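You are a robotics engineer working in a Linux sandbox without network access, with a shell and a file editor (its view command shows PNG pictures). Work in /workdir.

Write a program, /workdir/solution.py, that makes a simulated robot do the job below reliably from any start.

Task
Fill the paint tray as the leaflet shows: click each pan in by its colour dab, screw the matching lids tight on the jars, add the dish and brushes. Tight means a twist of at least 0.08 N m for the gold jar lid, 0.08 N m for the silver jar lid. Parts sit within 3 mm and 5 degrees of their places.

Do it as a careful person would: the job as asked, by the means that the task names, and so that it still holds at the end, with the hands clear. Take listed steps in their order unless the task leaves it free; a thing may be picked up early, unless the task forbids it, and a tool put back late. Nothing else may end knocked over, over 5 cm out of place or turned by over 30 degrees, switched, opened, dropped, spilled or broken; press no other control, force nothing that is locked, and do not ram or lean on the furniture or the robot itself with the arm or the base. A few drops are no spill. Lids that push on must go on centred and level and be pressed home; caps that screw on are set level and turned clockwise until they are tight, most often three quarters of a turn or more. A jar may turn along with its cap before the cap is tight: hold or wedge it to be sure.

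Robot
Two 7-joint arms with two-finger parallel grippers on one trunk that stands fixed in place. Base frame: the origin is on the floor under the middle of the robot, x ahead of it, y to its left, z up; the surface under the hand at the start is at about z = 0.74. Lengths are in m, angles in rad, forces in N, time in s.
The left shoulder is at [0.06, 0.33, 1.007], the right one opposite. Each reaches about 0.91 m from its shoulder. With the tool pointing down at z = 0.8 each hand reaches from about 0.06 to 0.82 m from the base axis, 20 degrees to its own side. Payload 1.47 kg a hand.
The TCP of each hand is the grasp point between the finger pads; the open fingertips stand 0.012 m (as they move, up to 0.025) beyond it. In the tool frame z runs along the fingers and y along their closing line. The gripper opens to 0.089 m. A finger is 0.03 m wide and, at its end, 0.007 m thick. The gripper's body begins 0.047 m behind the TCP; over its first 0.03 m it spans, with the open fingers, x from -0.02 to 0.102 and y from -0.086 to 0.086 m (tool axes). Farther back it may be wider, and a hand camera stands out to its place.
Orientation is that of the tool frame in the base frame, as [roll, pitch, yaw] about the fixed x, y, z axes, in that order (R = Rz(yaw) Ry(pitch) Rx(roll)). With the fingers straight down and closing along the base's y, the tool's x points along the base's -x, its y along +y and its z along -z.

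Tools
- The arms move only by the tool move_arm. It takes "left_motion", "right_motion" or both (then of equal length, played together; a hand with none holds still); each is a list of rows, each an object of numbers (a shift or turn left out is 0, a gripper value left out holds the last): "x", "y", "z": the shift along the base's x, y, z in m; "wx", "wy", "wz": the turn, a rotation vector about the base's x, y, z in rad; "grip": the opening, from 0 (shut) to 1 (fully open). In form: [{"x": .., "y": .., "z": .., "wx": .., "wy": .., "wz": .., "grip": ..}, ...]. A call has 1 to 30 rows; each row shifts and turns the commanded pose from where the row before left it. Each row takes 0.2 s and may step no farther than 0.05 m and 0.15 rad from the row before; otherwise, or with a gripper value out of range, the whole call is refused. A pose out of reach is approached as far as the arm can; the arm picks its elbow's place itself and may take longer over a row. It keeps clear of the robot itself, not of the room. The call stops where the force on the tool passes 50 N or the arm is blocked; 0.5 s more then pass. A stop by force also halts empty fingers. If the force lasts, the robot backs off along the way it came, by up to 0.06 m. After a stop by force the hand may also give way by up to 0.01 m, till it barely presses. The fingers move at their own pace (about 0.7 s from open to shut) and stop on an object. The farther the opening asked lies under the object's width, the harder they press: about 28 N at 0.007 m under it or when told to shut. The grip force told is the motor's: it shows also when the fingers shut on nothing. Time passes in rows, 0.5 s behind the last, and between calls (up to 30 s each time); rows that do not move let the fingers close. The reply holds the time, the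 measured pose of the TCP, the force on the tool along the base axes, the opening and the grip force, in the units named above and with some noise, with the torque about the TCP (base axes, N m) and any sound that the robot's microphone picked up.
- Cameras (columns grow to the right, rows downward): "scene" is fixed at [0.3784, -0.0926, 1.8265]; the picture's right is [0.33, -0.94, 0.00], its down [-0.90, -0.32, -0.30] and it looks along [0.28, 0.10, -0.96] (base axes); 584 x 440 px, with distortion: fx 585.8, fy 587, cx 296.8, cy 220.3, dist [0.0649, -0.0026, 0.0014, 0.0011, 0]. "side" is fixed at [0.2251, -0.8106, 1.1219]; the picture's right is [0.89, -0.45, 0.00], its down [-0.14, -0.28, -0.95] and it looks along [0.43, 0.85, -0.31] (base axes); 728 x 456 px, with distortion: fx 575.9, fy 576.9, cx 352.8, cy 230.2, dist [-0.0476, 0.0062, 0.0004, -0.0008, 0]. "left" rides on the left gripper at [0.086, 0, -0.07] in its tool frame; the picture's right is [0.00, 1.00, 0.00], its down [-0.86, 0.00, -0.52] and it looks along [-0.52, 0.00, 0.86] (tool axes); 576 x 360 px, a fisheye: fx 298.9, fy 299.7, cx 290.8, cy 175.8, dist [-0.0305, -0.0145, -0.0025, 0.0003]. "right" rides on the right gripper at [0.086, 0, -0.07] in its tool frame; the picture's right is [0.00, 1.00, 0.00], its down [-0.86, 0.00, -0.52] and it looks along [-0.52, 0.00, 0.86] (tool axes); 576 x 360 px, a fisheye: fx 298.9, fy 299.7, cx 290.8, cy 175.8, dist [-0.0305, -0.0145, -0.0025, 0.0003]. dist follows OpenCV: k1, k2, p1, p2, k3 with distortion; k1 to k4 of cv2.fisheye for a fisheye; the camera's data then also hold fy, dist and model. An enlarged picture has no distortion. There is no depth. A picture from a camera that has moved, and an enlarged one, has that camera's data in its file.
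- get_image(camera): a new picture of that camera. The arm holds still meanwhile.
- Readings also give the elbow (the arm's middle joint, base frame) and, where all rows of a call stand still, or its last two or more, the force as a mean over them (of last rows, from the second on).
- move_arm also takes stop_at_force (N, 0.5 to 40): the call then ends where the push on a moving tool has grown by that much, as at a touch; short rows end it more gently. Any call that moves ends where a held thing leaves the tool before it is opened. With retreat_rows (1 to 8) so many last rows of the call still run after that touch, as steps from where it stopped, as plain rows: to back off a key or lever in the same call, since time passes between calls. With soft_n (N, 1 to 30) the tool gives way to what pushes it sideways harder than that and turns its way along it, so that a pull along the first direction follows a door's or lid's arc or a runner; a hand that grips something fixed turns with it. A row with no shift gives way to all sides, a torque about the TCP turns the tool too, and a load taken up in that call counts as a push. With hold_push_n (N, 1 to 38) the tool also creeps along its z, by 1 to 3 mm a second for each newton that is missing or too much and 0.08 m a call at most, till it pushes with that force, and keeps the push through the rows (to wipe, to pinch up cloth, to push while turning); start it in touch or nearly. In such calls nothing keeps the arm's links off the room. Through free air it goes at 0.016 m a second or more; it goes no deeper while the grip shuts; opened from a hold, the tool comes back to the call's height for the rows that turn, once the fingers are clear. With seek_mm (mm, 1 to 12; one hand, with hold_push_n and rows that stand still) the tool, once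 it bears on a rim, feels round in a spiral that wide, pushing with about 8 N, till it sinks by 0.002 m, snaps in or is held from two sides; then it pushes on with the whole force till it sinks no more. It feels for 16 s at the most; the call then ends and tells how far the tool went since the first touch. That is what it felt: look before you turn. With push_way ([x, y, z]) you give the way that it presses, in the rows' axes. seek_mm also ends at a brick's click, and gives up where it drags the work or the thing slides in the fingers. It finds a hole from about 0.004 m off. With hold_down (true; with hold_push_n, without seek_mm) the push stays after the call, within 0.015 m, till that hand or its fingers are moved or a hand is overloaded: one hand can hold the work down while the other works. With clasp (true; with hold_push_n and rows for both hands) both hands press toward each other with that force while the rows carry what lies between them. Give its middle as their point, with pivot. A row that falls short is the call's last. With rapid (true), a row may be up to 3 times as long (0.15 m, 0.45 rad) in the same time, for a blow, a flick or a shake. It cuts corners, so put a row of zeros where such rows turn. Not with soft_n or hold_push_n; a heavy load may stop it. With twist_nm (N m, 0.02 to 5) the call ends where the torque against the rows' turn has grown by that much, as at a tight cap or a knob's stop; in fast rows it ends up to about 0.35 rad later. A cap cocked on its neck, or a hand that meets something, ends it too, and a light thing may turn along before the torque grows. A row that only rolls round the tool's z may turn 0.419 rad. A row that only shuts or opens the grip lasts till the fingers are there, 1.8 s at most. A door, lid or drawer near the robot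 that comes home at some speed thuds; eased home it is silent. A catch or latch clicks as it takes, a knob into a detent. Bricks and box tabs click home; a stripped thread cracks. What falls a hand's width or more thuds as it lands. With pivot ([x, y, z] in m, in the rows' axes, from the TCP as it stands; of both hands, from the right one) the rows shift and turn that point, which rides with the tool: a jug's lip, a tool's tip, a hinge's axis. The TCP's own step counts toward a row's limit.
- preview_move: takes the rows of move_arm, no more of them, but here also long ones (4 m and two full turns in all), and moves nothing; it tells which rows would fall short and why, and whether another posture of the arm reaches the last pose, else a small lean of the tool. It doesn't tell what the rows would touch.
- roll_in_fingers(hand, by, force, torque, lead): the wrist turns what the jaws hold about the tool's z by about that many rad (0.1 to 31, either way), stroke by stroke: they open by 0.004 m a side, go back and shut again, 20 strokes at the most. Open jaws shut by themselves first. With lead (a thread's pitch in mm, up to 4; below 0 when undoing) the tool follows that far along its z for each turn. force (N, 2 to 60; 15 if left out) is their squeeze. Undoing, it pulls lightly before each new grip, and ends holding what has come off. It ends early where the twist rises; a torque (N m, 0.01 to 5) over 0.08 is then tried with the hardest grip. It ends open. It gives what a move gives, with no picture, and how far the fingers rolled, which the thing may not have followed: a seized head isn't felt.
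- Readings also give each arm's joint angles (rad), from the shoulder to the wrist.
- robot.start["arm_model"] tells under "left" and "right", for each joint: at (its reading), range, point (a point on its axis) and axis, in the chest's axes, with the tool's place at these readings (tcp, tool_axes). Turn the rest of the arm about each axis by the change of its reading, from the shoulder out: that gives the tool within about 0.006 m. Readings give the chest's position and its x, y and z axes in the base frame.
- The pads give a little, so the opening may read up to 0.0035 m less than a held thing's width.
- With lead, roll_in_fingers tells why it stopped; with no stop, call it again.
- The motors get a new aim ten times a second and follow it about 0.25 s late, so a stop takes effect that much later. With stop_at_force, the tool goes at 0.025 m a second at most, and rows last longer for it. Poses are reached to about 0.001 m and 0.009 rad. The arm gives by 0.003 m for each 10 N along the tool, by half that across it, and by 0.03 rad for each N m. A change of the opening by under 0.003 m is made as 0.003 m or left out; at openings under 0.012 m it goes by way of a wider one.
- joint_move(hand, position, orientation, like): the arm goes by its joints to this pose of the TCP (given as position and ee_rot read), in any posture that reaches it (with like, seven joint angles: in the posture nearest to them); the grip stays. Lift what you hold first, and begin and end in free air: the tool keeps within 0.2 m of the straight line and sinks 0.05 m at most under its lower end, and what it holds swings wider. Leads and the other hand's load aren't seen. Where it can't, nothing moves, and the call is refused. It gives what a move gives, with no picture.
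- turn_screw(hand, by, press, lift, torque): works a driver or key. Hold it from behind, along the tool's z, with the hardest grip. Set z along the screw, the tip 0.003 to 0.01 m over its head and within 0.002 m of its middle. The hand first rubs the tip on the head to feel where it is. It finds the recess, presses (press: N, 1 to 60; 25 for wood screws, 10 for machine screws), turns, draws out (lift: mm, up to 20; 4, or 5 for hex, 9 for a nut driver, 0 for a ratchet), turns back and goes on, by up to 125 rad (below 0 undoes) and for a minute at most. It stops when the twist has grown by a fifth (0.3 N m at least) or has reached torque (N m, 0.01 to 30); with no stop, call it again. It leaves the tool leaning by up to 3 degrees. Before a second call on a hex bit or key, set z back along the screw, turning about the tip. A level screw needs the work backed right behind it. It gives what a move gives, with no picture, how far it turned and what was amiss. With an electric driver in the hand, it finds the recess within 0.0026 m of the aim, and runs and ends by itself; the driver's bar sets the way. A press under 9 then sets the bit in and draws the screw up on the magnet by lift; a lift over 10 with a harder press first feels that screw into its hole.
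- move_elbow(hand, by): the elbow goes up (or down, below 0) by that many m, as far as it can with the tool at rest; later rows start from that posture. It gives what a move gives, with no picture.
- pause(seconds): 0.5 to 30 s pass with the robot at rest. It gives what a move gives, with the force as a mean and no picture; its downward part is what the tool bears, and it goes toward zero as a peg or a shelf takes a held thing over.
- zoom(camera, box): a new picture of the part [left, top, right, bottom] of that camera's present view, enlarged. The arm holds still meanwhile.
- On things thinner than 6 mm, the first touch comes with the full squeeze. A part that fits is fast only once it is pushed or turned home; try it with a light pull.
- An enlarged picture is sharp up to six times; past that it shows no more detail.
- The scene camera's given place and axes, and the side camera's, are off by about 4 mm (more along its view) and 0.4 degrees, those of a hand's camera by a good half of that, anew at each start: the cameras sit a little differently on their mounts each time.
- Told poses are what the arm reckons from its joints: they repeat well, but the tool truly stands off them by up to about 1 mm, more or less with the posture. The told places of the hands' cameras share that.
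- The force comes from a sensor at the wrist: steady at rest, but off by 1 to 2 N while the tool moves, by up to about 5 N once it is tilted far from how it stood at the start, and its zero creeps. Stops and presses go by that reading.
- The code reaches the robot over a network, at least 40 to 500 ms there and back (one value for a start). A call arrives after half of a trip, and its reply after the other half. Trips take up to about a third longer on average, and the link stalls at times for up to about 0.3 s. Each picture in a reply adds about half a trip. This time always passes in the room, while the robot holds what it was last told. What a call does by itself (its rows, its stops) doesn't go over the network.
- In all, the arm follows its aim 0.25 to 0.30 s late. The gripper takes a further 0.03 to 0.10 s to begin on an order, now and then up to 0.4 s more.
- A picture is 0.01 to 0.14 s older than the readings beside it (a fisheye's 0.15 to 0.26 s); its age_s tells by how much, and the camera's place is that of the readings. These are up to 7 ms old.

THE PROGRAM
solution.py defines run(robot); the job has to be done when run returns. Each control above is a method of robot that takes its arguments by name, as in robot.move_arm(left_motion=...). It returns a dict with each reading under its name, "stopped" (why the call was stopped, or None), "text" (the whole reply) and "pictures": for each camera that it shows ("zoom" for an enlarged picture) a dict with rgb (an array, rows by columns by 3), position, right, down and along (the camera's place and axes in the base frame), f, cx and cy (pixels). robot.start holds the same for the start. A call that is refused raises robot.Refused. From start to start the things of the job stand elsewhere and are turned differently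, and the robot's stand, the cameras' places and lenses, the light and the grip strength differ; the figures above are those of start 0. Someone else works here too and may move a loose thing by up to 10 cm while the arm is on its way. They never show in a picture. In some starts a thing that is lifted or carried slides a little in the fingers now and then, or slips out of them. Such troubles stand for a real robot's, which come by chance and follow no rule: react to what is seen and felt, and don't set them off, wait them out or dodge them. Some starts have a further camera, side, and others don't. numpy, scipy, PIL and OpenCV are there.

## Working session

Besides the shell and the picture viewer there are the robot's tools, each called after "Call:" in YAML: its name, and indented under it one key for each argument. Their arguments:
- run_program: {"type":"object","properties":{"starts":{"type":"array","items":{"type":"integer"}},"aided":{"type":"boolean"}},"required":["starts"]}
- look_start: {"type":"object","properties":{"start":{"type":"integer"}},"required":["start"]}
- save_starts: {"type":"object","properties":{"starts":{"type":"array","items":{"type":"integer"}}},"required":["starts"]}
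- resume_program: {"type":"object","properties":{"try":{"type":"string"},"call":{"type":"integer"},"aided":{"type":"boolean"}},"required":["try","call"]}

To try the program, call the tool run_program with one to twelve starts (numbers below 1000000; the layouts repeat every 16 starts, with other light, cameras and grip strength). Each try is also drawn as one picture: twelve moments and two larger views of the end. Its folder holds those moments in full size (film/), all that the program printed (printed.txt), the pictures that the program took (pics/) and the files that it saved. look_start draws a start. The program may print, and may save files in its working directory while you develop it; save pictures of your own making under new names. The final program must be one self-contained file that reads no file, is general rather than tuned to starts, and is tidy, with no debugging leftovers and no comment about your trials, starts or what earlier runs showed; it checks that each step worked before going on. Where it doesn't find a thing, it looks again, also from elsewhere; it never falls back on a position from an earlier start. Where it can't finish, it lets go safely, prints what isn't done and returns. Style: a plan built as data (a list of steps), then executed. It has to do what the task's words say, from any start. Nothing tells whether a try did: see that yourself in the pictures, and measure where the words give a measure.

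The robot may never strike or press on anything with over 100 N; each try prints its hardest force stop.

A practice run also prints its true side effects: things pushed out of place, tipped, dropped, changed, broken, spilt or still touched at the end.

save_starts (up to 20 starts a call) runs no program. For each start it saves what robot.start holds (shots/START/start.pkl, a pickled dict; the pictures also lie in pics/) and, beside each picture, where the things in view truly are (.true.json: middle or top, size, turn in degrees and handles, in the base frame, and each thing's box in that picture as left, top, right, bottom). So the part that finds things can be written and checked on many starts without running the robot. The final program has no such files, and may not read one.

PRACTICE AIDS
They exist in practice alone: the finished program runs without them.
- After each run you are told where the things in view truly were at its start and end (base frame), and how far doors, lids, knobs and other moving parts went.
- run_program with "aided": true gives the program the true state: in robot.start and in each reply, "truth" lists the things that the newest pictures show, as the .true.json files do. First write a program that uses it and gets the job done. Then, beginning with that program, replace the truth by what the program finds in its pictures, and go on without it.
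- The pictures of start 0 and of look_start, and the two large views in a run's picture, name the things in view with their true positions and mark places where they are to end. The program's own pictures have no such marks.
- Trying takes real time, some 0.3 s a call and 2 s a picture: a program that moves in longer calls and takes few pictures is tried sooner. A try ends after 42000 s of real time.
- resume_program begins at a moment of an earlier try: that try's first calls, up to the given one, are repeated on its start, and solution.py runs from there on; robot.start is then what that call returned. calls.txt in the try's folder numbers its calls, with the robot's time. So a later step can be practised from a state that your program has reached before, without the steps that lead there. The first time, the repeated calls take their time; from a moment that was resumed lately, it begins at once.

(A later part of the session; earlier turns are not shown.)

```bash
cd /workdir && cat src/c_models.py src/d_arm.py
```

```text
# ---------------------------------------------------------------- the things

def rod(*stations):
    """Corners of a round body that lies along x, 5 mm up, from (x, diameter) pairs in mm."""
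    return np.array([[x, d / 2 * np.cos(a), 5 + d / 2 * np.sin(a)]
                     for x, d in stations for a in np.arange(16) * np.pi / 8]) * MM


# The tray's frame lies on its floor, in its middle, with x to the right and y up as in the leaflet.
FLOOR = 16 * MM
WELLS = [(-121.9 + 26 * k, y) for y in (48.0, -5.95) for k in range(6)]
DABS = [(x, 76.8 if y > 0 else -31.5) for x, y in WELLS]
SOCKETS = {"gold": (55.05, 48.0), "silver": (118.0, 48.0)}
DISH_FRAME = (98.0, -39.95)
CRADLES = [(-49.9, -50.0), (-49.9, -79.9)]
TRAY_BODY = prism(rect(0, 0, 310, 200), -16, 8)
BRUSH_REST = 11 * MM


def tray_parts():
    solid = frame(0, 0, 295.8, 186, 7.1, 0, 8) + frame(*DISH_FRAME, 61.55, 45.5, 2.85, 0, 3.8)
    for x, y in WELLS:
        solid += [prism(rect(x + k * 13, y, 6.05, 36.4), 0, 2.25) for k in ((-1, 1) if x == WELLS[0][0] else (1,))]
    for x, y in (np.mean(WELLS[:6], 0), np.mean(WELLS[6:], 0)):
        solid += [prism(rect(x, y + k * 16.85, 162, 2.75), 0, 2.25) for k in (-1, 1)]
    for x, y in SOCKETS.values():
        solid += frame(x, y, 39.25, 39.25, 3.85, 0, 9.8)
    solid += [prism(rect(x, -65, 4.65, 53.4), 0, 13.4) for x in (-129.4, 29.6)]
    for x, y in [(x + k * 26, y) for x, y in CRADLES for k in (-1, 1)]:
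        solid += [prism(rect(x, y, 7.8, 23.5), 0, 6.3)]
        solid += [prism(rect(x, y + k * 8.83, 7.8, 5.85), 0, 13.5) for k in (-1, 1)]
    return [Part(corners, 1, dark=True) for corners in solid] + \
           [Part(corners, 1, weight=0) for corners in frame(0, 0, 304, 194, 6, 0, 8)] + \
           [Part(prism(rect(x, y, 21.05, 11.7, 3.5), 0), 0, dark=True) for x, y in DABS]


TRAY = tray_parts()
TRAY_BLOCKS = Blocks([part.corners for part in TRAY if not part.flat] + [prism(rect(0, 0, 310, 200), -16, 0)])


class Kind:
    """A kind of loose part, with its origin in the middle of its underside. Sizes are in mm."""

    def __init__(self, parts, size, turns, tips, face, core):
        self.parts = parts
        self.size = np.array(size) * MM
        self.middle = self.size[2] / 2 * UP
        self.turns = turns  # how many turns about its upright axis leave it looking the same
        self.round = turns > 4
        self.free = LEVEL[:2] if self.round else LEVEL
        self.tips = tips * MM  # height of the fingertips above its underside when it is held
        self.face = prism(grid((-5, -2, 2, 5), (-8, -4, 0, 4, 8)), face)  # where its colour shows
        self.core = grid(*(np.linspace(*ends, 9) for ends in core)) * MM  # what the fingers can pinch
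        self.corners = np.vstack([part.corners for part in parts])
        self.solid = Solid(self.corners)
        cloud = grid(*(np.linspace(a, b, 15) for a, b in zip(self.corners.min(0), self.corners.max(0))))
        self.skin = np.vstack([self.corners, cloud[np.abs(self.solid.distances(cloud)) < 0.7 * MM]])


PAN = Kind([Part(prism(rect(0, 0, 19, 29.8, 0.8), 0, 10.2)),
            Part(prism(rect(0, 0, 16.7, 27.6), 10.5), 1), Part(prism(rect(0, 0, 19, 29.8, 0.8), 0), -1)],
           size=(19, 30, 11), turns=2, tips=4.2, face=10.5, core=((-9, 9), (-14, 14), (0.5, 9.5)))
JAR = Kind([Part(np.vstack([prism(rect(0, 0, 37.6, 37.6, 3.2), 1.6, 23.3), prism(rect(0, 0, 34.4, 34.4, 2), 0, 24.9)])),
            Part(np.vstack([prism(circle(30.55), 32.3), prism(circle(29.6), 24.9)]), 1),
            Part(prism(circle(24.05), 34.2), 2), Part(prism(rect(0, 0, 36, 36, 2.6), 0.5), -1, weight=0.5)],
           size=(38, 38, 34), turns=4, tips=12.5, face=34.2, core=((-15, 15), (-15, 15), (2, 23)))
LID = Kind([Part(prism(circle(35.8), 0, 12.55)), Part(prism(circle(35.7), 12.55), 1),
            Part(prism(circle(35.8), 0), -1), Part(prism(circle(31), 0), -2)],
           size=(36, 36, 12.6), turns=12, tips=3.0, face=12.55, core=((-4, 4), (-4, 4), (0.5, 12)))
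DISH = Kind([Part(np.vstack([prism(rect(0, 0, 59.9, 43.8, 5.7), 2, 15), prism(rect(0, 0, 56.9, 40.8, 5.7), 0),
                             prism(rect(0, 0, 58.4, 42.3, 5.7), 16)])),
             Part(prism(rect(0, 0, 54.4, 38.3, 3.6), 15.5), 1, weight=0.5),
             Part(prism(rect(0, 0, 58.4, 42.3, 5.7), 0.6), -1, weight=0.5)],
            size=(60, 44, 16), turns=2, tips=6.5, face=3, core=((-24, 24), (-16, 16), (2, 15)))
BRUSH = Kind([Part(rod((-75, 5.8), (-72, 9.1), (30.3, 10.2))), Part(rod((30.3, 10), (54.8, 7.9))),
              Part(rod((54.8, 7.6), (59.8, 8.1), (74.8, 1.5))),
              Part(rod((30.3, 10))[3:6], 1, weight=4), Part(rod((54.8, 7.9))[3:6], 1, weight=4)],
             size=(150, 10, 10), turns=1, tips=2.5, face=10, core=((-48, 40), (-1, 1), (3.5, 5.5)))


# ---------------------------------------------------------------- the arms

class Trouble(Exception):
    """A step did not go as planned."""


FLIP = np.diag([1.0, -1.0, -1.0])
TIP = 24.8 * MM  # from the TCP to the fingertips, with the jaws half open or less
JAWS = 88.8 * MM
REACH = 0.638  # from shoulder to wrist, a little short of the stretched arm
WRIST_BACK, WRIST_ASIDE = 0.247, 0.076
ROLL_LIMIT = 2.45
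EYE = Pose((85.7 * MM, 0, -70 * MM), Rot.from_euler("zy", [np.pi / 2, -0.5434]).as_matrix())  # a hand's camera on its tool


def tool_pose(tips, yaw, lean=(0, 0, 0)):
    """The TCP pose with the fingertips at a point, the camera toward yaw, leant by a rotation vector."""
    R = Rot.from_rotvec(lean).as_matrix() @ Pose.flat(0, 0, 0, yaw).R @ FLIP
    return Pose(np.asarray(tips) - TIP * R[:, 2], R)


def yaw_and_lean(R):
    axis = np.cross(-UP, R[:, 2])
    lean = axis / (np.linalg.norm(axis) + 1e-12) * np.arctan2(np.linalg.norm(axis), -R[2, 2])
    return Pose(R=Rot.from_rotvec(-lean).as_matrix() @ R).yaw, lean


def finger_bodies(width):
    """The two fingers in the tool's frame."""
    inner = width / MM / 2
    tip = TIP / MM - 12.5 * max(0.0, (inner - 15) / 29.4) ** 2
    return [np.vstack([prism(rect(0, k * (inner + 3.5), 30, 7), tip), prism(rect(0, k * (inner + 9), 32, 18), tip - 42)])
            for k in (-1, 1)]


@lru_cache(maxsize=None)
def hand_points(width, slack):
    """Points over the gripper's body and its fingers, from a width to a slack beyond, in the tool's frame."""
    inner = width / MM / 2
    fingers = [(x, k * (inner + share * (slack / MM + 7 + back / 4)), TIP / MM - back) for back in (0, 4, 9, 15, 23, 33, 45)
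               for x in range(-15, 16, 5 if back else 3) for k in (-1, 1) for share in np.linspace(0, 1, 3 if back else 5)]
    body = [grid((-20, 40, 102), range(-86, 87, 43), (-47, -77)), grid([118], (-25, 25), [-65]),
            grid([-45], (-40, 0, 40), (-105, -150))]
    return np.vstack([fingers, *body]) * MM


def on_approach(tool, level):
    """The pose at a level from which a hand comes down on a pose without sweeping its fingers sideways."""
    way = UP - tool.R[:, 1] * tool.R[2, 1]
    return tool.shifted(way * (level - tool.p[2]) / way[2])


class Arm:
    """One arm: keeps the commanded pose, moves along straight lines, and takes pictures."""

    def __init__(self, link, side):
        self.link, self.side = link, side
        start = link.robot.start
        model = start["arm_model"][side]
        self.shoulder = np.array(start["chest position"]) + model["point"][0]
        self.base_sign, self.roll_sign = np.sign(model["axis"][0][2]), np.sign(model["axis"][6][2])
        self.lens = View(start["pictures"][side] if side in start["pictures"] else link.picture(side))
        self.offsets = []  # of the tool's readings from the places told with its pictures
        self.mount = None  # how the camera truly sits against its told place
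        self.tangled = False  # whether a move has failed since the arm was last in its plain posture
        self.resume(anew=True)

    def reading(self, name):
        return self.link.reply[f"{self.side}_{name}"]

    @property
    def pose(self):
        return Pose(self.reading("position"), Rot.from_euler("xyz", self.reading("ee_rot")).as_matrix())

    @property
    def width(self):
        return self.reading("gripper_width")

    def bearing(self, point):
        return np.arctan2(*(point - self.shoulder)[1::-1])

    def roll_at(self, pose):
        """The hand's turn from the posture in which its camera faces away from the shoulder."""
        return wrap(yaw_and_lean(pose.R)[0] - self.bearing(pose.p))

    def reaches(self, pose, spare=0.0):
        span = pose(-WRIST_BACK * UP) - self.shoulder
        along = span @ pose.R[:, 2]
        stretch = np.hypot(along, np.sqrt(span @ span - along ** 2) - WRIST_ASIDE)
        return stretch < REACH - spare and np.hypot(*span[:2]) > 0.22 and abs(self.roll_at(pose)) < ROLL_LIMIT

    def resume(self, anew=False):
        """Takes the measured pose for the commanded one; anew, also the wrist's turn."""
        self.aim = self.pose
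        near = self.roll_sign * self.reading("joint angles")[6] if anew else self.roll
        self.roll = near + wrap(self.roll_at(self.aim) - near)

    def rows_to(self, goal, speed):
        """Rows along a straight line, turning the way that keeps the wrist off its stop."""
        start, first = self.aim, self.roll
        last = self.roll_at(goal)
        if abs(wrap(last - first)) < 0.2:
            last = first + wrap(last - first)
        lean0, lean1 = yaw_and_lean(start.R)[1], yaw_and_lean(goal.R)[1]
        count = int(max(np.linalg.norm(goal.p - start.p) / (0.2 * speed), abs(last - first) / 0.14)) + 1
        while True:
            rows, before = [], start
            for t in np.arange(1, count + 1) / count:
                p = start.p + (goal.p - start.p) * t
                R = tool_pose(p, self.bearing(p) + first + (last - first) * t, lean0 + (lean1 - lean0) * t).R
                rows.append(np.r_[p - before.p, Rot.from_matrix(R @ before.R.T).as_rotvec()])
                before = Pose(p, R)
            if np.linalg.norm(np.array(rows)[:, 3:], axis=1).max() < 0.148:
                break
            count += 1
        self.aim, self.roll = goal, last
        return [dict(zip(("x", "y", "z", "wx", "wy", "wz"), map(float, row))) for row in rows]

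    def send(self, rows, **options):
        """Plays rows; returns why they were stopped, if they were."""
        for k in range(0, len(rows), 30):
            stopped = self.link.call("move_arm", **{f"{self.side}_motion": rows[k:k + 30]}, **options)["stopped"]
            if stopped and "left the tool" in stopped:
                self.resume()
                raise Trouble(f"it slipped out of the {self.side} hand")
            if stopped:
                return stopped
        return None

    def move(self, *goals, opening=None, speed=0.2):
        """Goes through poses in free air, and back again if the arm falls short of the last."""
        turning_point, first = goals[-2] if len(goals) > 1 else self.aim, self.roll
        rows = [row for goal in goals for row in self.rows_to(goal, speed)]
        if opening is not None:
            rows[0]["grip"] = min(1.0, opening / JAWS)
        stopped = self.send(rows + [{"x": 0.0}])
        miss = self.pose.p - self.aim.p
        turn = Rot.from_matrix(self.pose.R @ self.aim.R.T).as_rotvec()
        if stopped or np.linalg.norm(miss) > 6 * MM or np.linalg.norm(turn) > 0.05:
            self.roll = (first + self.roll) / 2
            self.resume()
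            if not stopped:
                self.send(self.rows_to(turning_point, speed))
                self.resume()
            self.tangled = True
            raise Trouble(f"the {self.side} hand did not arrive ({stopped or 'it fell short'})")
        self.aim = Pose(self.aim.p + 0.25 * miss, Rot.from_rotvec(0.25 * turn).as_matrix() @ self.aim.R)

    def travel(self, goal, level, **options):
        """Goes up to a level, and then over to above a pose."""
        self.move(self.aim.at_level(max(level, self.aim.p[2])), goal.at_level(max(level, goal.p[2])), **options)

    def unwind(self):
        """Brings the arm back to its plain posture, elbow up, if its joints have wound away from that."""
        joints = self.reading("joint angles")
        if self.tangled or max(abs(joints[0] - self.base_sign * self.bearing(self.pose.p)), abs(joints[2]), abs(joints[4])) > 1.7:
            ready = tool_pose([0.48, 0.8 * self.shoulder[1], TABLE + 0.17], 0.0)
            for goal in (self.aim.at_level(ready.p[2]), Pose(ready.p, self.aim.R)):
                self.send(self.rows_to(goal, 0.2))
                self.resume()
            self.link.call("joint_move", hand=self.side, position=ready.p.tolist(), orientation=[np.pi, 0.0, 0.0],
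                           like=[0.0, 0.0, 0.0, 2.0, 0.0, 1.1, 0.0])
            self.resume(anew=True)
            self.tangled = False

    def rise(self, height):
        """Goes straight up from where the hand is, also out of a push."""
        stopped = self.send(self.rows_to(self.aim.shifted(height * UP), 0.1) + [{"x": 0.0}])
        self.resume()
        if stopped:
            raise Trouble(f"the {self.side} hand was stopped on its way up ({stopped})")

    def feel(self, goal, force, speed=0.02):
        """Goes toward a pose until the tool pushes with a force; tells whether it did."""
        way = goal.p - self.aim.p
        stopped = self.send(self.rows_to(goal, speed), stop_at_force=force)
        if stopped:
            way /= np.linalg.norm(way)
            self.aim = self.aim.shifted(way * (way @ (self.pose.p - self.aim.p)))
        return bool(stopped)

    def press(self, forces, done):
        """From a touch, presses straight down with each of some forces in turn until done() holds.
        The arm is springy and would also push outward, so its aim leans toward the shoulder."""
        start, depth = self.aim, 9 * MM
        outward = (start.p - self.shoulder) * [1, 1, 0]
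        way, aside = -UP - 0.3 * outward / (outward @ outward), np.zeros(3)
        for force in (*forces, None):
            stopped = self.send(self.rows_to(start.shifted(depth * way + aside), 0.03) + [{"x": 0.0}] * 2)
            felt = np.array(self.reading("ft_force"))
            if stopped:
                return self.resume()
            if done() or force is None:
                break
            aside += felt * [1, 1, 0] / 4000
            depth = min(depth * force / max(felt[2], 1.0), depth + 15 * MM)
        self.send(self.rows_to(start, 0.05))

    def jaws(self, opening):
        self.send([{"grip": float(np.clip(opening / JAWS, 0, 1))}])
        return self.width

    def look(self, at, spread=0.42):
        """An enlarged picture that reaches `spread` rad to each side of a point."""
        height, width = self.lens.rgb.shape[:2]
        half = min(int(spread * self.lens.data["f"]), height // 2 - 1)
        u, v = np.clip(self.lens.project(at, self.pose * EYE), half, [width - half, height - half]).astype(int)
        picture = self.link.picture(self.side, [int(u - half), int(v - half), int(u + half), int(v + half)])
        self.offsets.append(self.pose(EYE.p) - picture["position"])
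        view = View(dict(picture, position=picture["position"] + np.mean(self.offsets, 0)), self.mount or Pose())
        view.tool = view.told * EYE.inv()
        view.blind = [view.tool(body) for body in finger_bodies(self.width)]
        return view


class Link:
    """The robot, with its latest readings."""

    def __init__(self, robot):
        self.robot, self.reply = robot, robot.start
        self.heard = ""  # the sounds picked up since this was last cleared

    def ask(self, name, **arguments):
        try:
            reply = getattr(self.robot, name)(**arguments)
        except self.robot.Refused as refusal:
            raise Trouble(f"{name} was refused: {refusal}") from None
        self.heard += " ".join(line for line in reply["text"].splitlines() if "heard" in line)
        return reply

    def call(self, name, **arguments):
        self.reply = self.ask(name, **arguments)
        return self.reply

    def picture(self, camera, box=None):
        if box is None:
            return self.ask("get_image", camera=camera)["pictures"][camera]
        return self.ask("zoom", camera=camera, box=box)["pictures"]["zoom"]
```

```bash
cd /workdir && cat src/e_survey.py src/e_track.py
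```

```text
# ---------------------------------------------------------------- the survey

AREA = (0.26, 1.0, -0.78, 0.68)  # the part of the table that is surveyed: x from, to, y from, to
Sighting = namedtuple("Sighting", "kind pose score")


def level_grid(level, pitch=MM):
    """Points of the surveyed area, laid out as seen from above with x up."""
    y, x = np.meshgrid(np.arange(AREA[3], AREA[2], -pitch), np.arange(AREA[1], AREA[0], -pitch))
    return np.dstack([x, y, np.full_like(x, level)])


def top_view(link, camera, tiles, mount=Pose()):
    """Joins enlarged pictures into one view of the table, straight down at a millimetre a pixel."""
    whole, points = View(link.picture(camera), mount), level_grid(TABLE)
    uv = whole.project(points)
    seen = whole.contains(uv)
    rgb = whole.read(uv, sharp=True) * seen[..., None]
    low, high = uv[seen].min(0), uv[seen].max(0)
    counts = np.maximum(1, np.round((high - low) / np.sqrt(np.prod(high - low) / tiles))).astype(int)
    for cell in np.ndindex(*counts):
        first, last = low + (high - low) / counts * cell, low + (high - low) / counts * (np.array(cell) + 1)
        inside = seen & (uv >= first).all(2) & (uv <= last).all(2)
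        if inside.mean() > 0.01:
            tile = View(link.picture(camera, [int(v) for v in (*(first - 2), *(last + 3))]), mount)
            sharp = tile.read(tile.project(points), sharp=True)[inside]
            rgb[inside] = sharp * np.median((rgb[inside] + 1) / (sharp + 1), 0)
    eye = whole.camera.p
    return View(dict(rgb=rgb, position=eye, right=(0, -1, 0), down=(-1, 0, 0), along=(0, 0, -1),
                     f=(eye[2] - TABLE) / MM, cx=(AREA[3] - eye[1]) / MM, cy=(AREA[1] - eye[0]) / MM))


def tint(rgb, base=12):
    """Colour without its brightness, and the brightness, both logarithmic."""
    level = np.log(np.asarray(rgb) + base)
    return level - level.mean(-1, keepdims=True), level.mean(-1, keepdims=True)


def colour_gap(a, b):
    (hue_a, light_a), (hue_b, light_b) = tint(a, 45), tint(b, 45)
    return np.sqrt(((hue_a - hue_b) ** 2).sum(-1) + 0.3 * ((light_a - light_b) ** 2).sum(-1))


def foreground(view):
    """Where an overview does not show bare table."""
    seen = ndimage.minimum_filter(view.rgb.max(2), 9) > 0
    hue, light = tint(view.smooth)
    looks = np.dstack([hue, 0.15 * light])
    wood = np.median(looks[seen], 0)
    bare = (seen & (np.linalg.norm(hue - wood[:3], axis=2) < 0.16)).astype(np.float32)
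    total, weight = (cv2.blur(cv2.blur(m, (61, 61)), (61, 61)) for m in (looks * bare[..., None], bare))
    local = (total + 1e-3 * wood) / (weight[..., None] + 1e-3)
    mask = (seen & (np.linalg.norm(looks - local, axis=2) > 0.11)).astype(np.uint8)
    return cv2.morphologyEx(mask, cv2.MORPH_CLOSE, np.ones((4, 4), np.uint8))


def silhouette(view, bodies, margin=0):
    """Mask of the pixels that convex bodies cover, grown by a margin in pixels."""
    mask = np.zeros(view.rgb.shape[:2], np.uint8)
    for body in bodies:
        ring = cv2.convexHull(view.project(body).round().astype(np.int32))
        cv2.fillConvexPoly(mask, ring, 1)
        if margin:
            cv2.polylines(mask, [ring], True, 1, 2 * margin)
    return mask


def find_tray(view):
    """The tray's pose, by its pattern of light floor and dark walls, and how well it fits."""
    pitch = 3 * MM
    pattern = np.ones((200, 310), np.float32)
    for part in TRAY:
        cv2.fillConvexPoly(pattern, cv2.convexHull((part.corners[:, :2] / MM * [1, -1] + [155, 100]).astype(np.int32)), 0)
    pattern = cv2.resize(pattern, (103, 67), interpolation=cv2.INTER_AREA)
    points = level_grid(TABLE + FLOOR, pitch)
    blue = cv2.GaussianBlur(view.read(view.project(points))[..., 2], (0, 0), 0.7)
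    size, best = int(np.hypot(*blue.shape)), (-1.0, None)
    for degrees in range(0, 360, 3):
        turn = cv2.getRotationMatrix2D((blue.shape[1] / 2, blue.shape[0] / 2), -degrees, 1)
        turn[:, 2] += (size - np.array(blue.shape[::-1])) / 2
        scores = cv2.matchTemplate(cv2.warpAffine(blue, turn, (size, size)), pattern - pattern.mean(), cv2.TM_CCORR)
        _, score, _, (u, v) = cv2.minMaxLoc(scores)
        if score > best[0]:
            u, v = cv2.invertAffineTransform(turn) @ [u + 51, v + 33, 1]
            best = (score, Pose.flat(*(points[0, 0] - pitch * np.array([v, u, 0])), np.radians(degrees - 90)))
    return fit(view, TRAY, best[1], reaches=(4, 2, 1))


def find_brushes(view, allowed):
    """Poses of the brushes in a part of an overview, found by their long blue handles."""
    hue = tint(view.smooth)[0]
    labels, _ = ndimage.label((hue[..., 2] - hue[..., 0] > 0.25) & allowed)
    points, found = level_grid(TABLE), []
    for k, window in enumerate(ndimage.find_objects(labels)):
        spots = points[window][labels[window] == k + 1]
        if len(spots) < 300 or np.hypot(*labels[window].shape) < 70:
            continue
        middle = view.lift(spots.mean(0), TABLE + BRUSH_REST + 5 * MM) - 5 * MM * UP
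        spread, axes = np.linalg.eigh(np.cov(spots[:, :2].T))
        if spread[0] < (6 * MM) ** 2:
            yaw = np.arctan2(axes[1, 1], axes[0, 1])
            ways = [Pose.flat(*(middle + 22 * MM * heading(a)), a) for a in (yaw, yaw + np.pi)]
            ways = [search(view.crop(way.p, 110), BRUSH.parts, way, 5 * MM, MM) for way in ways]
            pose, support = fit(view, BRUSH.parts, max(ways, key=lambda way: way[1])[0], reaches=(2, 1))
            if support > 0.4:
                found.append(pose)
    return found


def find_rest(brushes):
    """The plate and the two bars of the brush rest, if two brushes lie on it side by side."""
    if len(brushes) != 2 or np.abs((brushes[0].inv() * brushes[1]).p * [8, 1, 0]).max() > 0.06:
        return {}
    shapes = {"rest": prism(rect(0, 0, 130, 32), -11, -4),
              "first bar": prism(rect(-26, 0, 9, 26), -11, 8), "second bar": prism(rect(26, 0, 9, 26), -11, 8)}
    return {name: np.vstack([pose(shape) for pose in brushes]) for name, shape in shapes.items()}


def explain(view, mask, spot, kinds, level=TABLE):
    """The part that best accounts for the foreground round a spot."""
    near, best = view.crop(spot, 75), Sighting(None, None, 0.0)
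    corner = np.round([view.data["cy"] - near.data["cy"], view.data["cx"] - near.data["cx"]]).astype(int)
    patch = mask[corner[0]:, corner[1]:][:near.rgb.shape[0], :near.rgb.shape[1]]
    for kind in kinds:
        guess = Pose(view.lift(spot, level + kind.size[2] / 2) - kind.size[2] / 2 * UP)
        turns = [0.0] if kind.round else np.arange(0, 2 * np.pi / kind.turns - 0.01, np.radians(12))
        pose = search(near, kind.parts, guess, 9 * MM, 1.5 * MM, turns, count=60)[0]
        pose = fit(near, kind.parts, pose, kind.free, (2, 1), step=MM)[0]
        edges = search(near, kind.parts, pose, 0, MM)[1]
        bodies = [pose(part.corners) for part in kind.parts]
        inner = silhouette(near, bodies) > 0
        ring = silhouette(near, bodies, 6) > silhouette(near, bodies, 2)
        if inner.any() and ring.any():
            score = min(1.0, edges / 0.6) * patch[inner].mean() * (1 - patch[ring].mean())
            best = max(best, Sighting(kind, pose, score), key=lambda sighting: sighting.score)
    return best


def find_leaflet(outline):
    """The leaflet's body, from its outline in an overview: it leans back from its lower edge."""
    ring = cv2.approxPolyDP((outline / MM).astype(np.float32), 5, True)[:, 0] * MM
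    k = (np.roll(ring, -1, 0) - ring)[:, 1].argmin()
    left, right = ring[k], ring[(k + 1) % len(ring)]
    foot = Pose.flat(*(left + right) / 2, TABLE, np.arctan2(*(right - left)[::-1]) + np.pi / 2)
    half = np.linalg.norm(right - left) / 2 + 0.01
    return foot([(x, y, z) for x, z in ((0, 0), (0.15, 0.28), (0.3, 0)) for y in (-half, half)])


def find_parts(view, tray):
    """Sightings of the loose parts on the table, the bodies of the fixtures, and a mask of all that lies loose."""
    points, off_tray = level_grid(TABLE), 1 - silhouette(view, [tray(TRAY_BODY)], 3)
    brushes = find_brushes(view, off_tray > 0)
    fixtures = find_rest(brushes)
    loose = foreground(view) * off_tray
    handles = silhouette(view, [pose(BRUSH.corners) for pose in brushes], 3)
    mask = loose * (1 - handles) * (1 - silhouette(view, fixtures.values(), 3))
    labels, _ = ndimage.label(mask)
    for k in np.flatnonzero(np.bincount(labels.ravel()) > 9000)[1:]:
        outline = footprint(points[labels == k])
        if outline[:, 0].min() > tray.p[0] - 0.05 and 0.3 < np.ptp(outline[:, 1]) < 0.7:
            fixtures["leaflet"] = find_leaflet(outline)
            mask *= 1 - silhouette(view, [np.c_[outline, np.full(len(outline), TABLE)]], 3)
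        mask[labels == k] = 0
    mask = ndimage.binary_fill_holes(mask).astype(np.uint8)
    found = [Sighting(BRUSH, pose, 1.0) for pose in brushes]
    todo = mask * (ndimage.minimum_filter(view.rgb.max(2), 31, mode="constant") > 0)
    for _ in range(40):
        depth = cv2.distanceTransform(todo, cv2.DIST_L2, 5)
        row, column = np.unravel_index(cv2.GaussianBlur(depth, (0, 0), 3).argmax(), depth.shape)
        width = depth[row, column] * 2 * MM
        if width < 9 * MM:
            break
        kinds = [kind for kind in (PAN, LID, JAR, DISH) if 0.4 < width / kind.size[:2].min() < 2]
        sighting = explain(view, mask, points[row, column], kinds)
        cv2.circle(todo, (int(column), int(row)), int(0.75 * width / MM), 0, -1)
        if sighting.score > 0.4:
            found.append(sighting)
            todo *= 1 - silhouette(view, [sighting.pose(sighting.kind.corners)], 3)
    return found, fixtures, mask | loose * handles


# ---------------------------------------------------------------- parts that have gone astray

Overview = namedtuple("Overview", "view tray loose placed")
NEUTRAL = 0.4  # the evidence of an edge that speaks neither for nor against a pose


def tray_changes(now, then, added):
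    """How much each pixel of the tray differs between two overviews. `added` lists the pose,
    kind and colour of the parts that were placed between them."""
    view = now.view
    inside = silhouette(view, [now.tray(TRAY_BODY)], 2)
    window = ndimage.find_objects(inside)[0]
    spots = level_grid(TABLE)[window]
    spots = view.camera.p + (spots - view.camera.p) * (1 - (FLOOR + 4 * MM) / (view.camera.p[2] - TABLE))
    before = then.view.read(then.view.project((then.tray * now.tray.inv())(spots)))
    before *= np.median((view.smooth[window] + 1) / (before + 1), (0, 1))
    for pose, kind, colour in added:
        inside[silhouette(view, [pose(kind.corners)], 3) > 0] = 0
    for pose, kind, colour in added:
        if kind is PAN:
            paint = silhouette(view, [pose(prism(rect(0, 0, 13, 24), 10.5))])
            inside |= paint
            before[ndimage.maximum_filter(paint, 5)[window] > 0] = colour
    gaps = [colour_gap(view.smooth[window], np.roll(before, shift, (0, 1))) for shift in grid(*[range(-1, 2)] * 2)]
    changes = np.zeros(inside.shape, np.float32)
    changes[window] = np.clip(np.min(gaps, 0) / 0.12 - 0.6, 0, 1)
    return changes * inside


def blobs(evidence, kind, hint, count=3):
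    """Spots of an overview about which evidence of a part gathers, the likeliest first."""
    points = level_grid(TABLE)
    density = cv2.GaussianBlur(evidence, (0, 0), min(8.0, kind.size[:2].mean() / MM / 4))
    nearness = 0.5 + 0.5 * np.exp(-np.linalg.norm((points - hint)[..., :2], axis=2) / 0.08)
    for _ in range(count):
        peak = np.unravel_index((np.minimum(density, 0.6) * nearness + 0.01 * density).argmax(), density.shape)
        near = np.linalg.norm(points - points[peak], axis=2) < np.linalg.norm(kind.size)
        if density[peak] > 0.06:
            labels = ndimage.label((density > 0.3 * density[peak]) & near)[0]
            yield points[labels == labels[peak]].mean(0)
            density[ndimage.maximum_filter(labels == labels[peak], 11)] = 0


class EdgeMap:
    """The edges of a view by direction and place, finely and in coarse cells. Those of known things are neutral."""

    def __init__(self, view, known, cell, spot):
        scale = view.data["f"] / np.linalg.norm(spot - view.camera.p)
        self.view, self.cell = view, max(1, round(cell * scale))
        gain = (view.smooth.mean(2, keepdims=True) + 25) ** -0.5
        gx, gy = (cv2.Sobel(view.smooth, cv2.CV_32F, dx, 1 - dx, ksize=1) * gain for dx in (1, 0))
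        slopes = np.array([np.sqrt(((gx * np.cos(a) + gy * np.sin(a)) ** 2).mean(2)) for a in np.arange(8) * np.pi / 8])
        fine = np.clip((slopes - np.roll(slopes, 4, 0)) / EDGE_STRENGTH - 0.4, 0, 1)
        ridge = slopes >= 0.8 * ndimage.maximum_filter(slopes, (1, 5, 5))
        spoken_for = np.zeros(fine.shape, bool)
        for parts, pose in known:
            spoken_for[self.cells(Outline(view, parts, pose, step=0.5 * MM), pose)] = True
        width = 2 * round(0.8 * MM * scale) + 1
        fine = np.where(ndimage.maximum_filter(spoken_for, (3, width, width), mode="wrap"), NEUTRAL, 1) * fine * ridge
        self.fine = ndimage.maximum_filter(fine, (1, 3, 3)) - NEUTRAL
        coarse = ndimage.uniform_filter(ndimage.maximum_filter(fine, (1, self.cell + 2, self.cell + 2)), (1, self.cell, self.cell))
        coarse = np.where(silhouette(view, view.blind, 4), 0, coarse - NEUTRAL)
        self.coarse = coarse[:, self.cell // 2::self.cell, self.cell // 2::self.cell].astype(np.float32)

    @staticmethod
    def cells(outline, pose):
        """Direction, row and column of each point of an outline."""
        uv, normal, _ = outline.place(pose)
        return (np.round(np.arctan2(normal[:, 1], normal[:, 0]) / np.pi * 8).astype(int) % 8, *uv.round().astype(int).T[::-1])

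    def evidence(self, parts, pose):
        outline = Outline(self.view, parts, pose, step=0.7 * MM)
        return (self.fine[self.cells(outline, pose)] * outline.weight).sum() * 0.7 * MM

    def rough_evidence(self, parts, pose, moves, step):
        """The evidence for a pose after each of some moves, which are given in pixels."""
        outline = Outline(self.view, parts, pose, step=step)
        if len(outline.points) == 0:
            return 0.0
        moves = (moves / self.cell).round().astype(int)
        reach = np.abs(moves).max() + 1
        padded = np.pad(self.coarse, ((0, 0), (reach, reach), (reach, reach)))
        windows = np.lib.stride_tricks.sliding_window_view(padded, (2 * reach, 2 * reach), (1, 2))
        way, row, column = self.cells(outline, pose)
        total = np.tensordot(outline.weight, windows[way, row // self.cell, column // self.cell], 1)
        return total[moves[:, 1] + reach, moves[:, 0] + reach] * step


def attitudes(kind):
    """Rotations that cover all the ways in which a part may lie."""
    if kind is BRUSH:
        angles = grid(np.arange(0, 360, 5), (-18, -12, -6, 0, 6, 12, 18), [0])
    else:
        ups = [(tilt, spin) for tilt in range(0, 181, 18)
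               for spin in np.arange(0, 360 / kind.turns, 90 / max(1, round(5 * np.sin(np.radians(tilt)))))]
        angles = [(yaw, tilt, spin) for tilt, spin in ups if spin == 0 or (tilt % 180 and not kind.round)
                  for yaw in range(0, 360 if tilt % 180 else 360 // kind.turns, 15)]
    return Rot.from_euler("ZYZ", angles, degrees=True).as_matrix()


def plain(kind, pose):
    """The same pose, with a round part spun so that its y axis is level."""
    axis, middle = pose.R[:, 0 if kind is BRUSH else 2], pose(kind.middle)
    y = unit(np.cross(UP, axis) + [0, 1e-9, 0])
    R = np.c_[axis, y, np.cross(axis, y)] if kind is BRUSH else np.c_[np.cross(y, axis), y, axis] if kind.round else pose.R
    return Pose(middle - R @ kind.middle, R)


def find_in_space(views, kind, low, high, known, room):
    """The pose of a part that lies anyhow near the line between two points, and the evidence for it.
    room(points) tells how far points are from everything else."""
    radius = np.linalg.norm(kind.size) / 2
    cell, span, centre = np.clip(radius / 10, 1.8 * MM, 2.8 * MM), 12 * MM + radius / 4, (low + high) / 2
    maps = [EdgeMap(view, known, cell, centre) for view in views]
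    candidates = []
    for share in (1 / 6, 1 / 2, 5 / 6):
        anchor, line = low + (high - low) * share, np.arange(-span, span, cell)
        shifts = grid(line, line, np.arange(-1 / 6, 1 / 6, cell / (high - low)[2])) @ [[1, 0, 0], [0, 1, 0], high - low]
        moves = [view.project(anchor + shifts) - view.project(anchor) for view in views]
        for R in attitudes(kind):
            pose = Pose(anchor - R @ kind.middle, R)
            above = shifts[:, 2] > TABLE - cell - pose(kind.corners)[:, 2].min()
            if above.any():
                scores = above * sum(m.rough_evidence(kind.parts, pose, d, 1.3 * cell) + 1 for m, d in zip(maps, moves))
                candidates.append((scores.max(), pose.shifted(shifts[scores.argmax()])))

    def refined(pose, reaches):
        pose = plain(kind, fit(views, kind.parts, pose, FREE, reaches, step=cell / 1.5)[0])
        amiss = max(0.0, abs(room(pose(kind.skin))) / MM - 1.5)
        return sum(m.evidence(kind.parts, pose) for m in maps) / len(maps) / radius - min(0.15 * amiss, 0.8), pose

    def best(found, count):
        return [pose for _, pose in sorted(found, key=lambda item: -item[0])[:count]]

    poses = best([refined(pose, (cell / MM * 1.3, 1.2)) for pose in best(candidates, 50)], 6)
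    flips = [Pose(kind.middle) * Pose.twist(np.pi * turn) * Pose(-kind.middle) for turn in (0 * FREE[0], FREE[3], FREE[5])]
    return max((refined(pose * flip, (2, 1, 0.6)) for pose in poses for flip in flips), key=lambda item: item[0])[::-1]
```

```bash
cd /workdir && cat src/f_plan.py
```

```text
# ---------------------------------------------------------------- the plan

Step = namedtuple("Step", "action name kind place shade after")  # shade: a colour, or the dab that shows it

PAN_NAMES = "white yellow orange red pink purple blue teal green brown grey black".split()
METALS = {"gold": (170, 130, 35), "silver": (150, 150, 150)}
LID_SEAT, CRADLE_SEAT = 25.2, 6.3
DAB_FACE = prism(grid((-6, -3, 0, 3, 6), (-2, 0, 2)), 0)


def on_tray(x, y, z=0.0):
    return Pose(np.array([x, y, z]) * MM)


def make_plan():
    """The leaflet's steps, in its order."""
    plan = [Step("click", f"{name} pan", PAN, on_tray(*well), on_tray(*dab), None)
            for name, well, dab in zip(PAN_NAMES, WELLS, DABS)]
    plan += [Step("seat", f"{metal} jar", JAR, on_tray(*SOCKETS[metal]), METALS[metal], None) for metal in METALS]
    plan += [Step("screw", f"{metal} lid", LID, on_tray(*SOCKETS[metal], LID_SEAT), METALS[metal], f"{metal} jar")
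             for metal in METALS]
    plan += [Step("seat", "dish", DISH, on_tray(*DISH_FRAME), None, None)]
    plan += [Step("seat", f"{name} brush", BRUSH, on_tray(*cradle, CRADLE_SEAT), None, None)
             for name, cradle in zip(("first", "second"), CRADLES)]
    return plan


# ---------------------------------------------------------------- grips

# hold: the tool's pose on the part; rest: its pose over a spot on which it sets the part down;
# spin: a turn of a round part that is taken for none; upright: whether the part can be placed so
Grip = namedtuple("Grip", "hold rest width cost upright spin slack", defaults=(False, Pose(), 6 * MM))


def spans(kind):
    """Headings of the hand on a part, and the part's width between the fingers at each."""
    count = {LID: 12, BRUSH: 2}.get(kind, 4)
    return [(2 * np.pi * k / count, kind.size[0 if count == 4 and k % 2 else 1]) for k in range(count)]


def make_grips(kind):
    """Ways to hold an upright part. A leaning hand reaches farther, but only to fetch the part nearer."""
    grips = []
    for yaw, width in spans(kind):
        ahead, aside = heading(yaw), heading(yaw + np.pi / 2)
        cost = 0.0 if width == kind.size[1] else 1.0
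        for shift in (0, 3 * MM, -3 * MM) if kind is PAN else (0,):
            hold = tool_pose(shift * ahead + kind.tips * UP, yaw)
            grips.append(Grip(hold, hold, width, cost + abs(shift) * 10, True))
        if kind is BRUSH:
            for lean in (-0.25, -0.12, 0.12, 0.25):
                spin = Pose(kind.middle) * Pose.twist(lean * FREE[3]) * Pose(-kind.middle)
                grips.append(Grip(hold, hold, width, cost + 3 * abs(lean), True, spin))
            continue
        for lean in np.arange(0.15, 1.0, 0.1):
            tips = min(10.5, 17.5 * np.sin(lean)) * MM * ahead + max(kind.tips, (1.5 + 15 * np.sin(lean)) * MM) * UP
            hold = tool_pose(tips, yaw, -lean * aside)
            grips.append(Grip(hold, hold, width, cost / 2 + 4 * lean))
    return grips


GRIPS = {kind: make_grips(kind) for kind in (PAN, JAR, LID, DISH, BRUSH)}
WALL_GRIPS = [tool_pose(np.array([x, y, 2.5]) * MM, yaw + k * np.pi) for k in (0, 1) for x, y, yaw in
              ((98, -96.5, 0), (-57, 96.5, 0), (-151.5, 21, np.pi / 2), (151.5, -5, np.pi / 2))]


def righting_turns(kind, up):
    """For a part with a direction up: the tool's axes on it, its width there, the tool's lean at
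    setting it down again, and a cost that counts the quarter turns still to be made after that."""
    ways = [(heading(yaw - np.pi / 2), width) for yaw, width in spans(kind)]
    ways += [(k * UP, kind.size[2]) for k in (-1, 1) if kind in (PAN, LID, DISH)]
    for across, width in ways:
        if abs(across @ up) > 0.55:
            continue
        down = unit(across * (across @ up) - up)
        sides = [heading(k * np.pi / 2) for k in range(4)] if across[2] else [k * np.cross(UP, across) for k in (-1, 1)]
        faces = [(UP, 0)] * (not across[2]) + ([(side, 1) for side in sides] + [(-UP, 2)] * (not across[2])) * (kind is not BRUSH)
        for lean in (0, 0.2, -0.2, 0.4, -0.4, 0.6, 0.8, 1.0):
            R = np.c_[np.cross(across, down), across, down] @ Rot.from_rotvec([0, lean, 0]).as_matrix()
            for face, left in faces:
                flat = np.arctan2(face @ R[:, 0], -face @ R[:, 2])
                for tilt in {min(abs(flat), t) for t in ((0, 0.08) if left or kind is BRUSH else (0, 0.2, 0.45))}:
                    last = flat - np.sign(flat) * tilt
                    if -0.62 < last < 0.7:
                        yield R, width, last, 10 * left + 4 * tilt + abs(lean) + abs(last) + 3 * abs(across @ up)


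def righting_grips(kind, up):
    """Grips that bring a part which lies anyhow to lie upright, or nearer to that; the best first."""
    options = []
    for R, width, lean, cost in righting_turns(kind, up):
        core = (kind.core - kind.middle) @ R
        low, high = core.min(0), core.max(0)
        tips = grid(np.arange(low[0] - 9 * MM, high[0] + 9.5 * MM, 3 * MM), [0],
                    np.arange(low[2] + 2 * MM, high[2] + 4 * MM, 1.5 * MM))
        pinched = (np.abs(core[:, 0] - tips[:, :1]) < 14 * MM) & (core[:, 2] < tips[:, 2:] - MM)
        share = pinched.sum(1) / pinched.sum(1).max()
        aside = np.abs(pinched @ core[:, 0]) / (pinched.sum(1) + 1e-9)
        rest = tool_pose((0, 0, 0), 0.0, (0, -lean, 0))
        part = ((kind.corners - kind.middle) @ R @ rest.R[2]).min() - tips @ rest.R[2]
        drop = np.maximum(0, part - rest(hand_points(width, 0))[:, 2].min() + 1.5 * MM)
        costs = cost + 8 * np.maximum(0, 0.55 - share) + aside / 0.015 + drop / (4 * MM)
        options += [(costs[k], R, width, tips[k], rest, drop[k] - part[k])
                    for k in np.flatnonzero((share > 0.18) & (drop < 0.014))]
    for cost, R, width, tips, rest, height in sorted(options, key=lambda option: option[0]):
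        hold = Pose(kind.middle + R @ (tips - TIP * UP), R)
        rest = rest.shifted((rest.R @ tips) * [1, 1, 0] + height * UP)
        yield Grip(hold, rest, width, cost, slack=3.5 * MM)


# ---------------------------------------------------------------- the bench

class Bench:
    """What is known of the table, and which ways of working it allows."""

    def __init__(self, plan, arms):
        self.plan, self.arms = plan, arms
        self.tray = None
        self.lying = {}  # the poses of loose parts, by name
        self.astray = {}  # for parts that may lie anyhow, where they were last known to be
        self.placed = set()
        self.colours, self.fixtures = {}, {}
        self.reference = None  # the latest overview with no part astray
        self.failures = []  # poses of a tool at which something went wrong

    # -- what is where

    def missing(self, lying):
        return [step for step in self.plan if not any(step.name in known for known in (lying, self.astray, self.placed))]

    def take_in(self, view):
        """Reads a view from above; returns its overview and, in the tray's frame, the loose parts and the fixtures."""
        tray, support = find_tray(view)
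        if support < 0.45:
            raise Trouble("the tray is not in sight")
        sightings, fixtures, loose = find_parts(view, tray)
        lying = {}
        for kind in GRIPS:
            steps = [step for step in self.missing({}) if step.kind is kind]
            seen = [sighting for sighting in sightings if sighting.kind is kind]
            if not steps or not seen:
                continue
            colours = np.array([view.colour(sighting.pose(kind.face)) for sighting in seen])
            cost = np.zeros((len(steps), len(seen))) + [0.4 * (1 - s.score) + 0.01 * s.pose.p[0] for s in seen]
            for row, step in zip(cost, steps):
                if step.shade is not None:
                    shade = view.colour(tray(step.shade(DAB_FACE))) if kind is PAN else step.shade
                    row += np.nan_to_num(colour_gap(shade, colours), nan=0.5)
                if step.name in self.lying:
                    row -= [0.1 * (np.linalg.norm(s.pose.p - self.lying[step.name].p) < 0.025) for s in seen]
            for i, j in zip(*linear_sum_assignment(cost)):
                if cost[i, j] < 0.7:
                    lying[steps[i].name] = tray.inv() * seen[j].pose
                    self.colours.setdefault(steps[i].name, colours[j])
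        fixtures = {name: tray.inv()(body) for name, body in fixtures.items() if name == "leaflet" or name not in self.fixtures}
        return Overview(view, tray, loose, set(self.placed)), lying, fixtures

    def adopt(self, lying, fixtures):
        self.lying = {name: self.tray * pose for name, pose in lying.items()}
        self.fixtures.update({name: Solid(self.tray(body)) for name, body in fixtures.items()})

    def clues(self, step, overview, compare):
        """Stretches of an overview's lines of sight on which it shows something that is not accounted for."""
        view, into = overview.view, overview.tray * self.tray.inv()
        known = [pose(kind.corners) for pose, kind in self.parts(step)] + [s.corners for s in self.fixtures.values()]
        evidence = (overview.loose * (1 - silhouette(view, map(into, known), 6))).astype(np.float32)
        if compare and self.reference:
            added = [(overview.tray * other.place, other.kind, self.colours.get(other.name, 0))
                     for other in self.plan if other.name in self.placed - self.reference.placed]
            evidence += tray_changes(overview, self.reference, added)
        for spot in blobs(evidence, step.kind, self.astray[step.name]):
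            yield into.inv()([view.lift(spot, TABLE + height) for height in (0.004, 0.064)])

    def parts(self, but=None):
        """Pose and kind of each part whose whereabouts are known."""
        return [(self.tray * step.place if step.name in self.placed else self.lying[step.name], step.kind)
                for step in self.plan if step is not but and (step.name in self.placed or step.name in self.lying)]

    def bodies(self, but=None):
        return [pose(kind.corners) for pose, kind in self.parts(but)]

    def places(self, step):
        """A step's place on the tray, in each of the turns that look the same."""
        return [step.place * Pose.flat(0, 0, 0, 2 * np.pi * k / step.kind.turns) for k in range(step.kind.turns)]

    def in_place(self, step, pose):
        """Whether a part at a pose is in its place, or at least ready to be fastened there."""
        errors = [(self.tray * place).inv() * pose for place in self.places(step)]
        return any(np.hypot(*error.p[:2]) < 2 * MM and error.p[2] < (7 if step.kind is LID else 2) * MM and error.lean < 0.08
                   and (step.kind.round or abs(error.yaw) < 0.06) for error in errors)

    # -- room to work

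    def clear_level(self):
        """A level above everything but the leaflet."""
        return max([TABLE + FLOOR + 14 * MM] + [body[:, 2].max() for body in self.bodies()]) + 7 * MM

    def room(self, points, but=None, tray=True):
        """How far some points are from the nearest obstacle."""
        obstacles = [(pose, kind.solid) for pose, kind in self.parts(but) if np.linalg.norm(pose.p - points[0]) < 0.2]
        obstacles += [(Pose(), solid) for solid in self.fixtures.values()] + [(self.tray, TRAY_BLOCKS)] * tray
        return min([0.1] + [solid.clearance(pose.inv()(points)) for pose, solid in obstacles])

    def strain(self, arm, tool, width, slack, step, tray=True):
        """A cost for bringing a hand down to a pose; infinite if it cannot get there."""
        if not (arm.reaches(tool) and arm.reaches(on_approach(tool, TABLE + 0.11))):
            return np.inf
        points = tool(hand_points(width, slack))
        if points[:, 2].min() < TABLE + MM or (room := self.room(points, step, tray)) < 0.8 * MM:
            return np.inf
        failures = sum(np.linalg.norm(tool.p - other.p) < 5 * MM and np.trace(tool.R @ other.R.T) > 2.95 for other in self.failures)
        return (0.05 * arm.roll_at(tool) ** 2 + 2 * max(0.0, 1 - room / (4 * MM)) + 0.3 * (not arm.reaches(tool, 0.01))
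                + 0.6 * failures)

    def ways_to_take(self, step, pose):
        """Cost, arm and grip of each way to take an upright part, the best first."""
        ways = [(grip.cost + self.strain(arm, pose * grip.spin * grip.hold, grip.width, grip.slack, step), arm, grip)
                for arm in self.arms for grip in GRIPS[step.kind]]
        return sorted((way for way in ways if way[0] < np.inf), key=lambda way: way[0])

    def way_to_place(self, step, arm, grip):
        """The cost of placing a part with a grip, and the best of its like-looking places on the tray."""
        return min(((self.strain(arm, self.tray * place * grip.hold, grip.width, 4 * MM, step, False), place)
                    for place in self.places(step)), key=lambda way: way[0]) if grip.upright else (np.inf, None)

    def direct_way(self, step, pose):
        """The best arm, grip and place for bringing a part from a pose to the tray in one go, if any."""
        best = (np.inf, None)
        for cost, arm, grip in self.ways_to_take(step, pose):
            if cost < best[0]:
                strain, place = self.way_to_place(step, arm, grip)
                if cost + strain < best[0]:
                    best = (cost + strain, (arm, grip, place))
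        return best[1]

    def way_to_right(self, step, pose):
        """The best arm and grip for taking up a part that lies anyhow."""
        best = (np.inf, None)
        for grip in righting_grips(step.kind, pose.R[2]):
            if grip.cost >= best[0]:
                break
            tool = pose * grip.hold
            for arm in self.arms:
                cost = grip.cost + self.strain(arm, tool, grip.width, grip.slack, step)
                if cost < best[0] and all(self.room(on_approach(tool, tool.p[2] + rise)(hand_points(grip.width, grip.slack)), step) > 0
                                          for rise in (8 * MM, 16 * MM)):
                    best = (cost, (arm, grip))
        if best[1] is None:
            raise Trouble(f"no hand can get at the {step.name}")
        return best[1]

    def free_spot(self, step, arm, grip, start, onward):
        """A pose on the open table where an arm can set a part down; onward, one to place it from."""
        goal, half = (self.tray * step.place).p, np.linalg.norm(step.kind.size[:2]) / 2
        spots = sorted(grid(np.arange(0.35, 0.76, 0.02), np.arange(-0.5, 0.5, 0.02), [TABLE]),
                       key=lambda spot: np.linalg.norm(spot - start) + np.linalg.norm(spot - goal) * (1.3 if onward else 0.3))
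        yaw, lean = yaw_and_lean(grip.rest.R)
        rolls = (0.8, -0.8, 1.4, -1.4) if np.linalg.norm(lean) > 0.5 else (0, 0.8, -0.8, 1.6, -1.6)
        for margin in (0.03, 0.012):
            for spot in spots:
                if self.room(spot[None] + 5 * MM * UP, step) < min(half, 0.04) + margin:
                    continue
                for pose in (Pose.flat(*spot, arm.bearing(spot) + roll - yaw) for roll in rolls):
                    body = (pose * grip.rest * grip.hold.inv())(step.kind.skin)
                    if (self.strain(arm, pose * grip.rest, grip.width, 6 * MM, step) < 0.3 and body[:, 0].min() > 0.32
                            and self.room(body, step) > margin and (not onward or self.direct_way(step, pose))):
                        return pose
        raise Trouble(f"there is no free spot for the {step.name}")

    def workable(self, tray, spare):
        """Whether each open place of the tray at a pose is in some arm's reach and off the leaflet."""
        for step in self.plan:
            spot = (tray * step.place).p
            if step.name not in self.placed:
                if not any(arm.reaches(tool_pose((*spot[:2], TABLE + 0.085), arm.bearing(spot)), spare) for arm in self.arms):
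                    return False
                if "leaflet" in self.fixtures and self.fixtures["leaflet"].clearance(np.array([[*spot[:2], TABLE]])) < 0.055:
                    return False
        return True

    def tray_shift(self):
        """A short way to slide the tray that makes it workable and keeps it off other things."""
        others = [pose(kind.corners) for pose, kind in self.parts() if pose.p[2] < TABLE + FLOOR - 2 * MM]
        others = np.vstack(others + [solid.corners for solid in self.fixtures.values()] + [[0, 0, 0]])

        def cost(shift):
            swept = footprint(np.vstack([self.tray(TRAY_BODY), self.tray(TRAY_BODY) + shift]))
            return np.linalg.norm(shift) + 3 * max(0.0, 0.015 - outside(swept, others).min())

        shifts = grid(np.arange(-0.2, 0.001, 0.01), np.arange(-0.15, 0.151, 0.01), [0])
        for shift in sorted(shifts, key=cost):
            if (self.tray(TRAY_BODY) + shift)[:, 0].min() > 0.28 and self.workable(self.tray.shifted(shift), 0.008):
                return shift
        raise Trouble("there is no room to bring the tray within reach")
```

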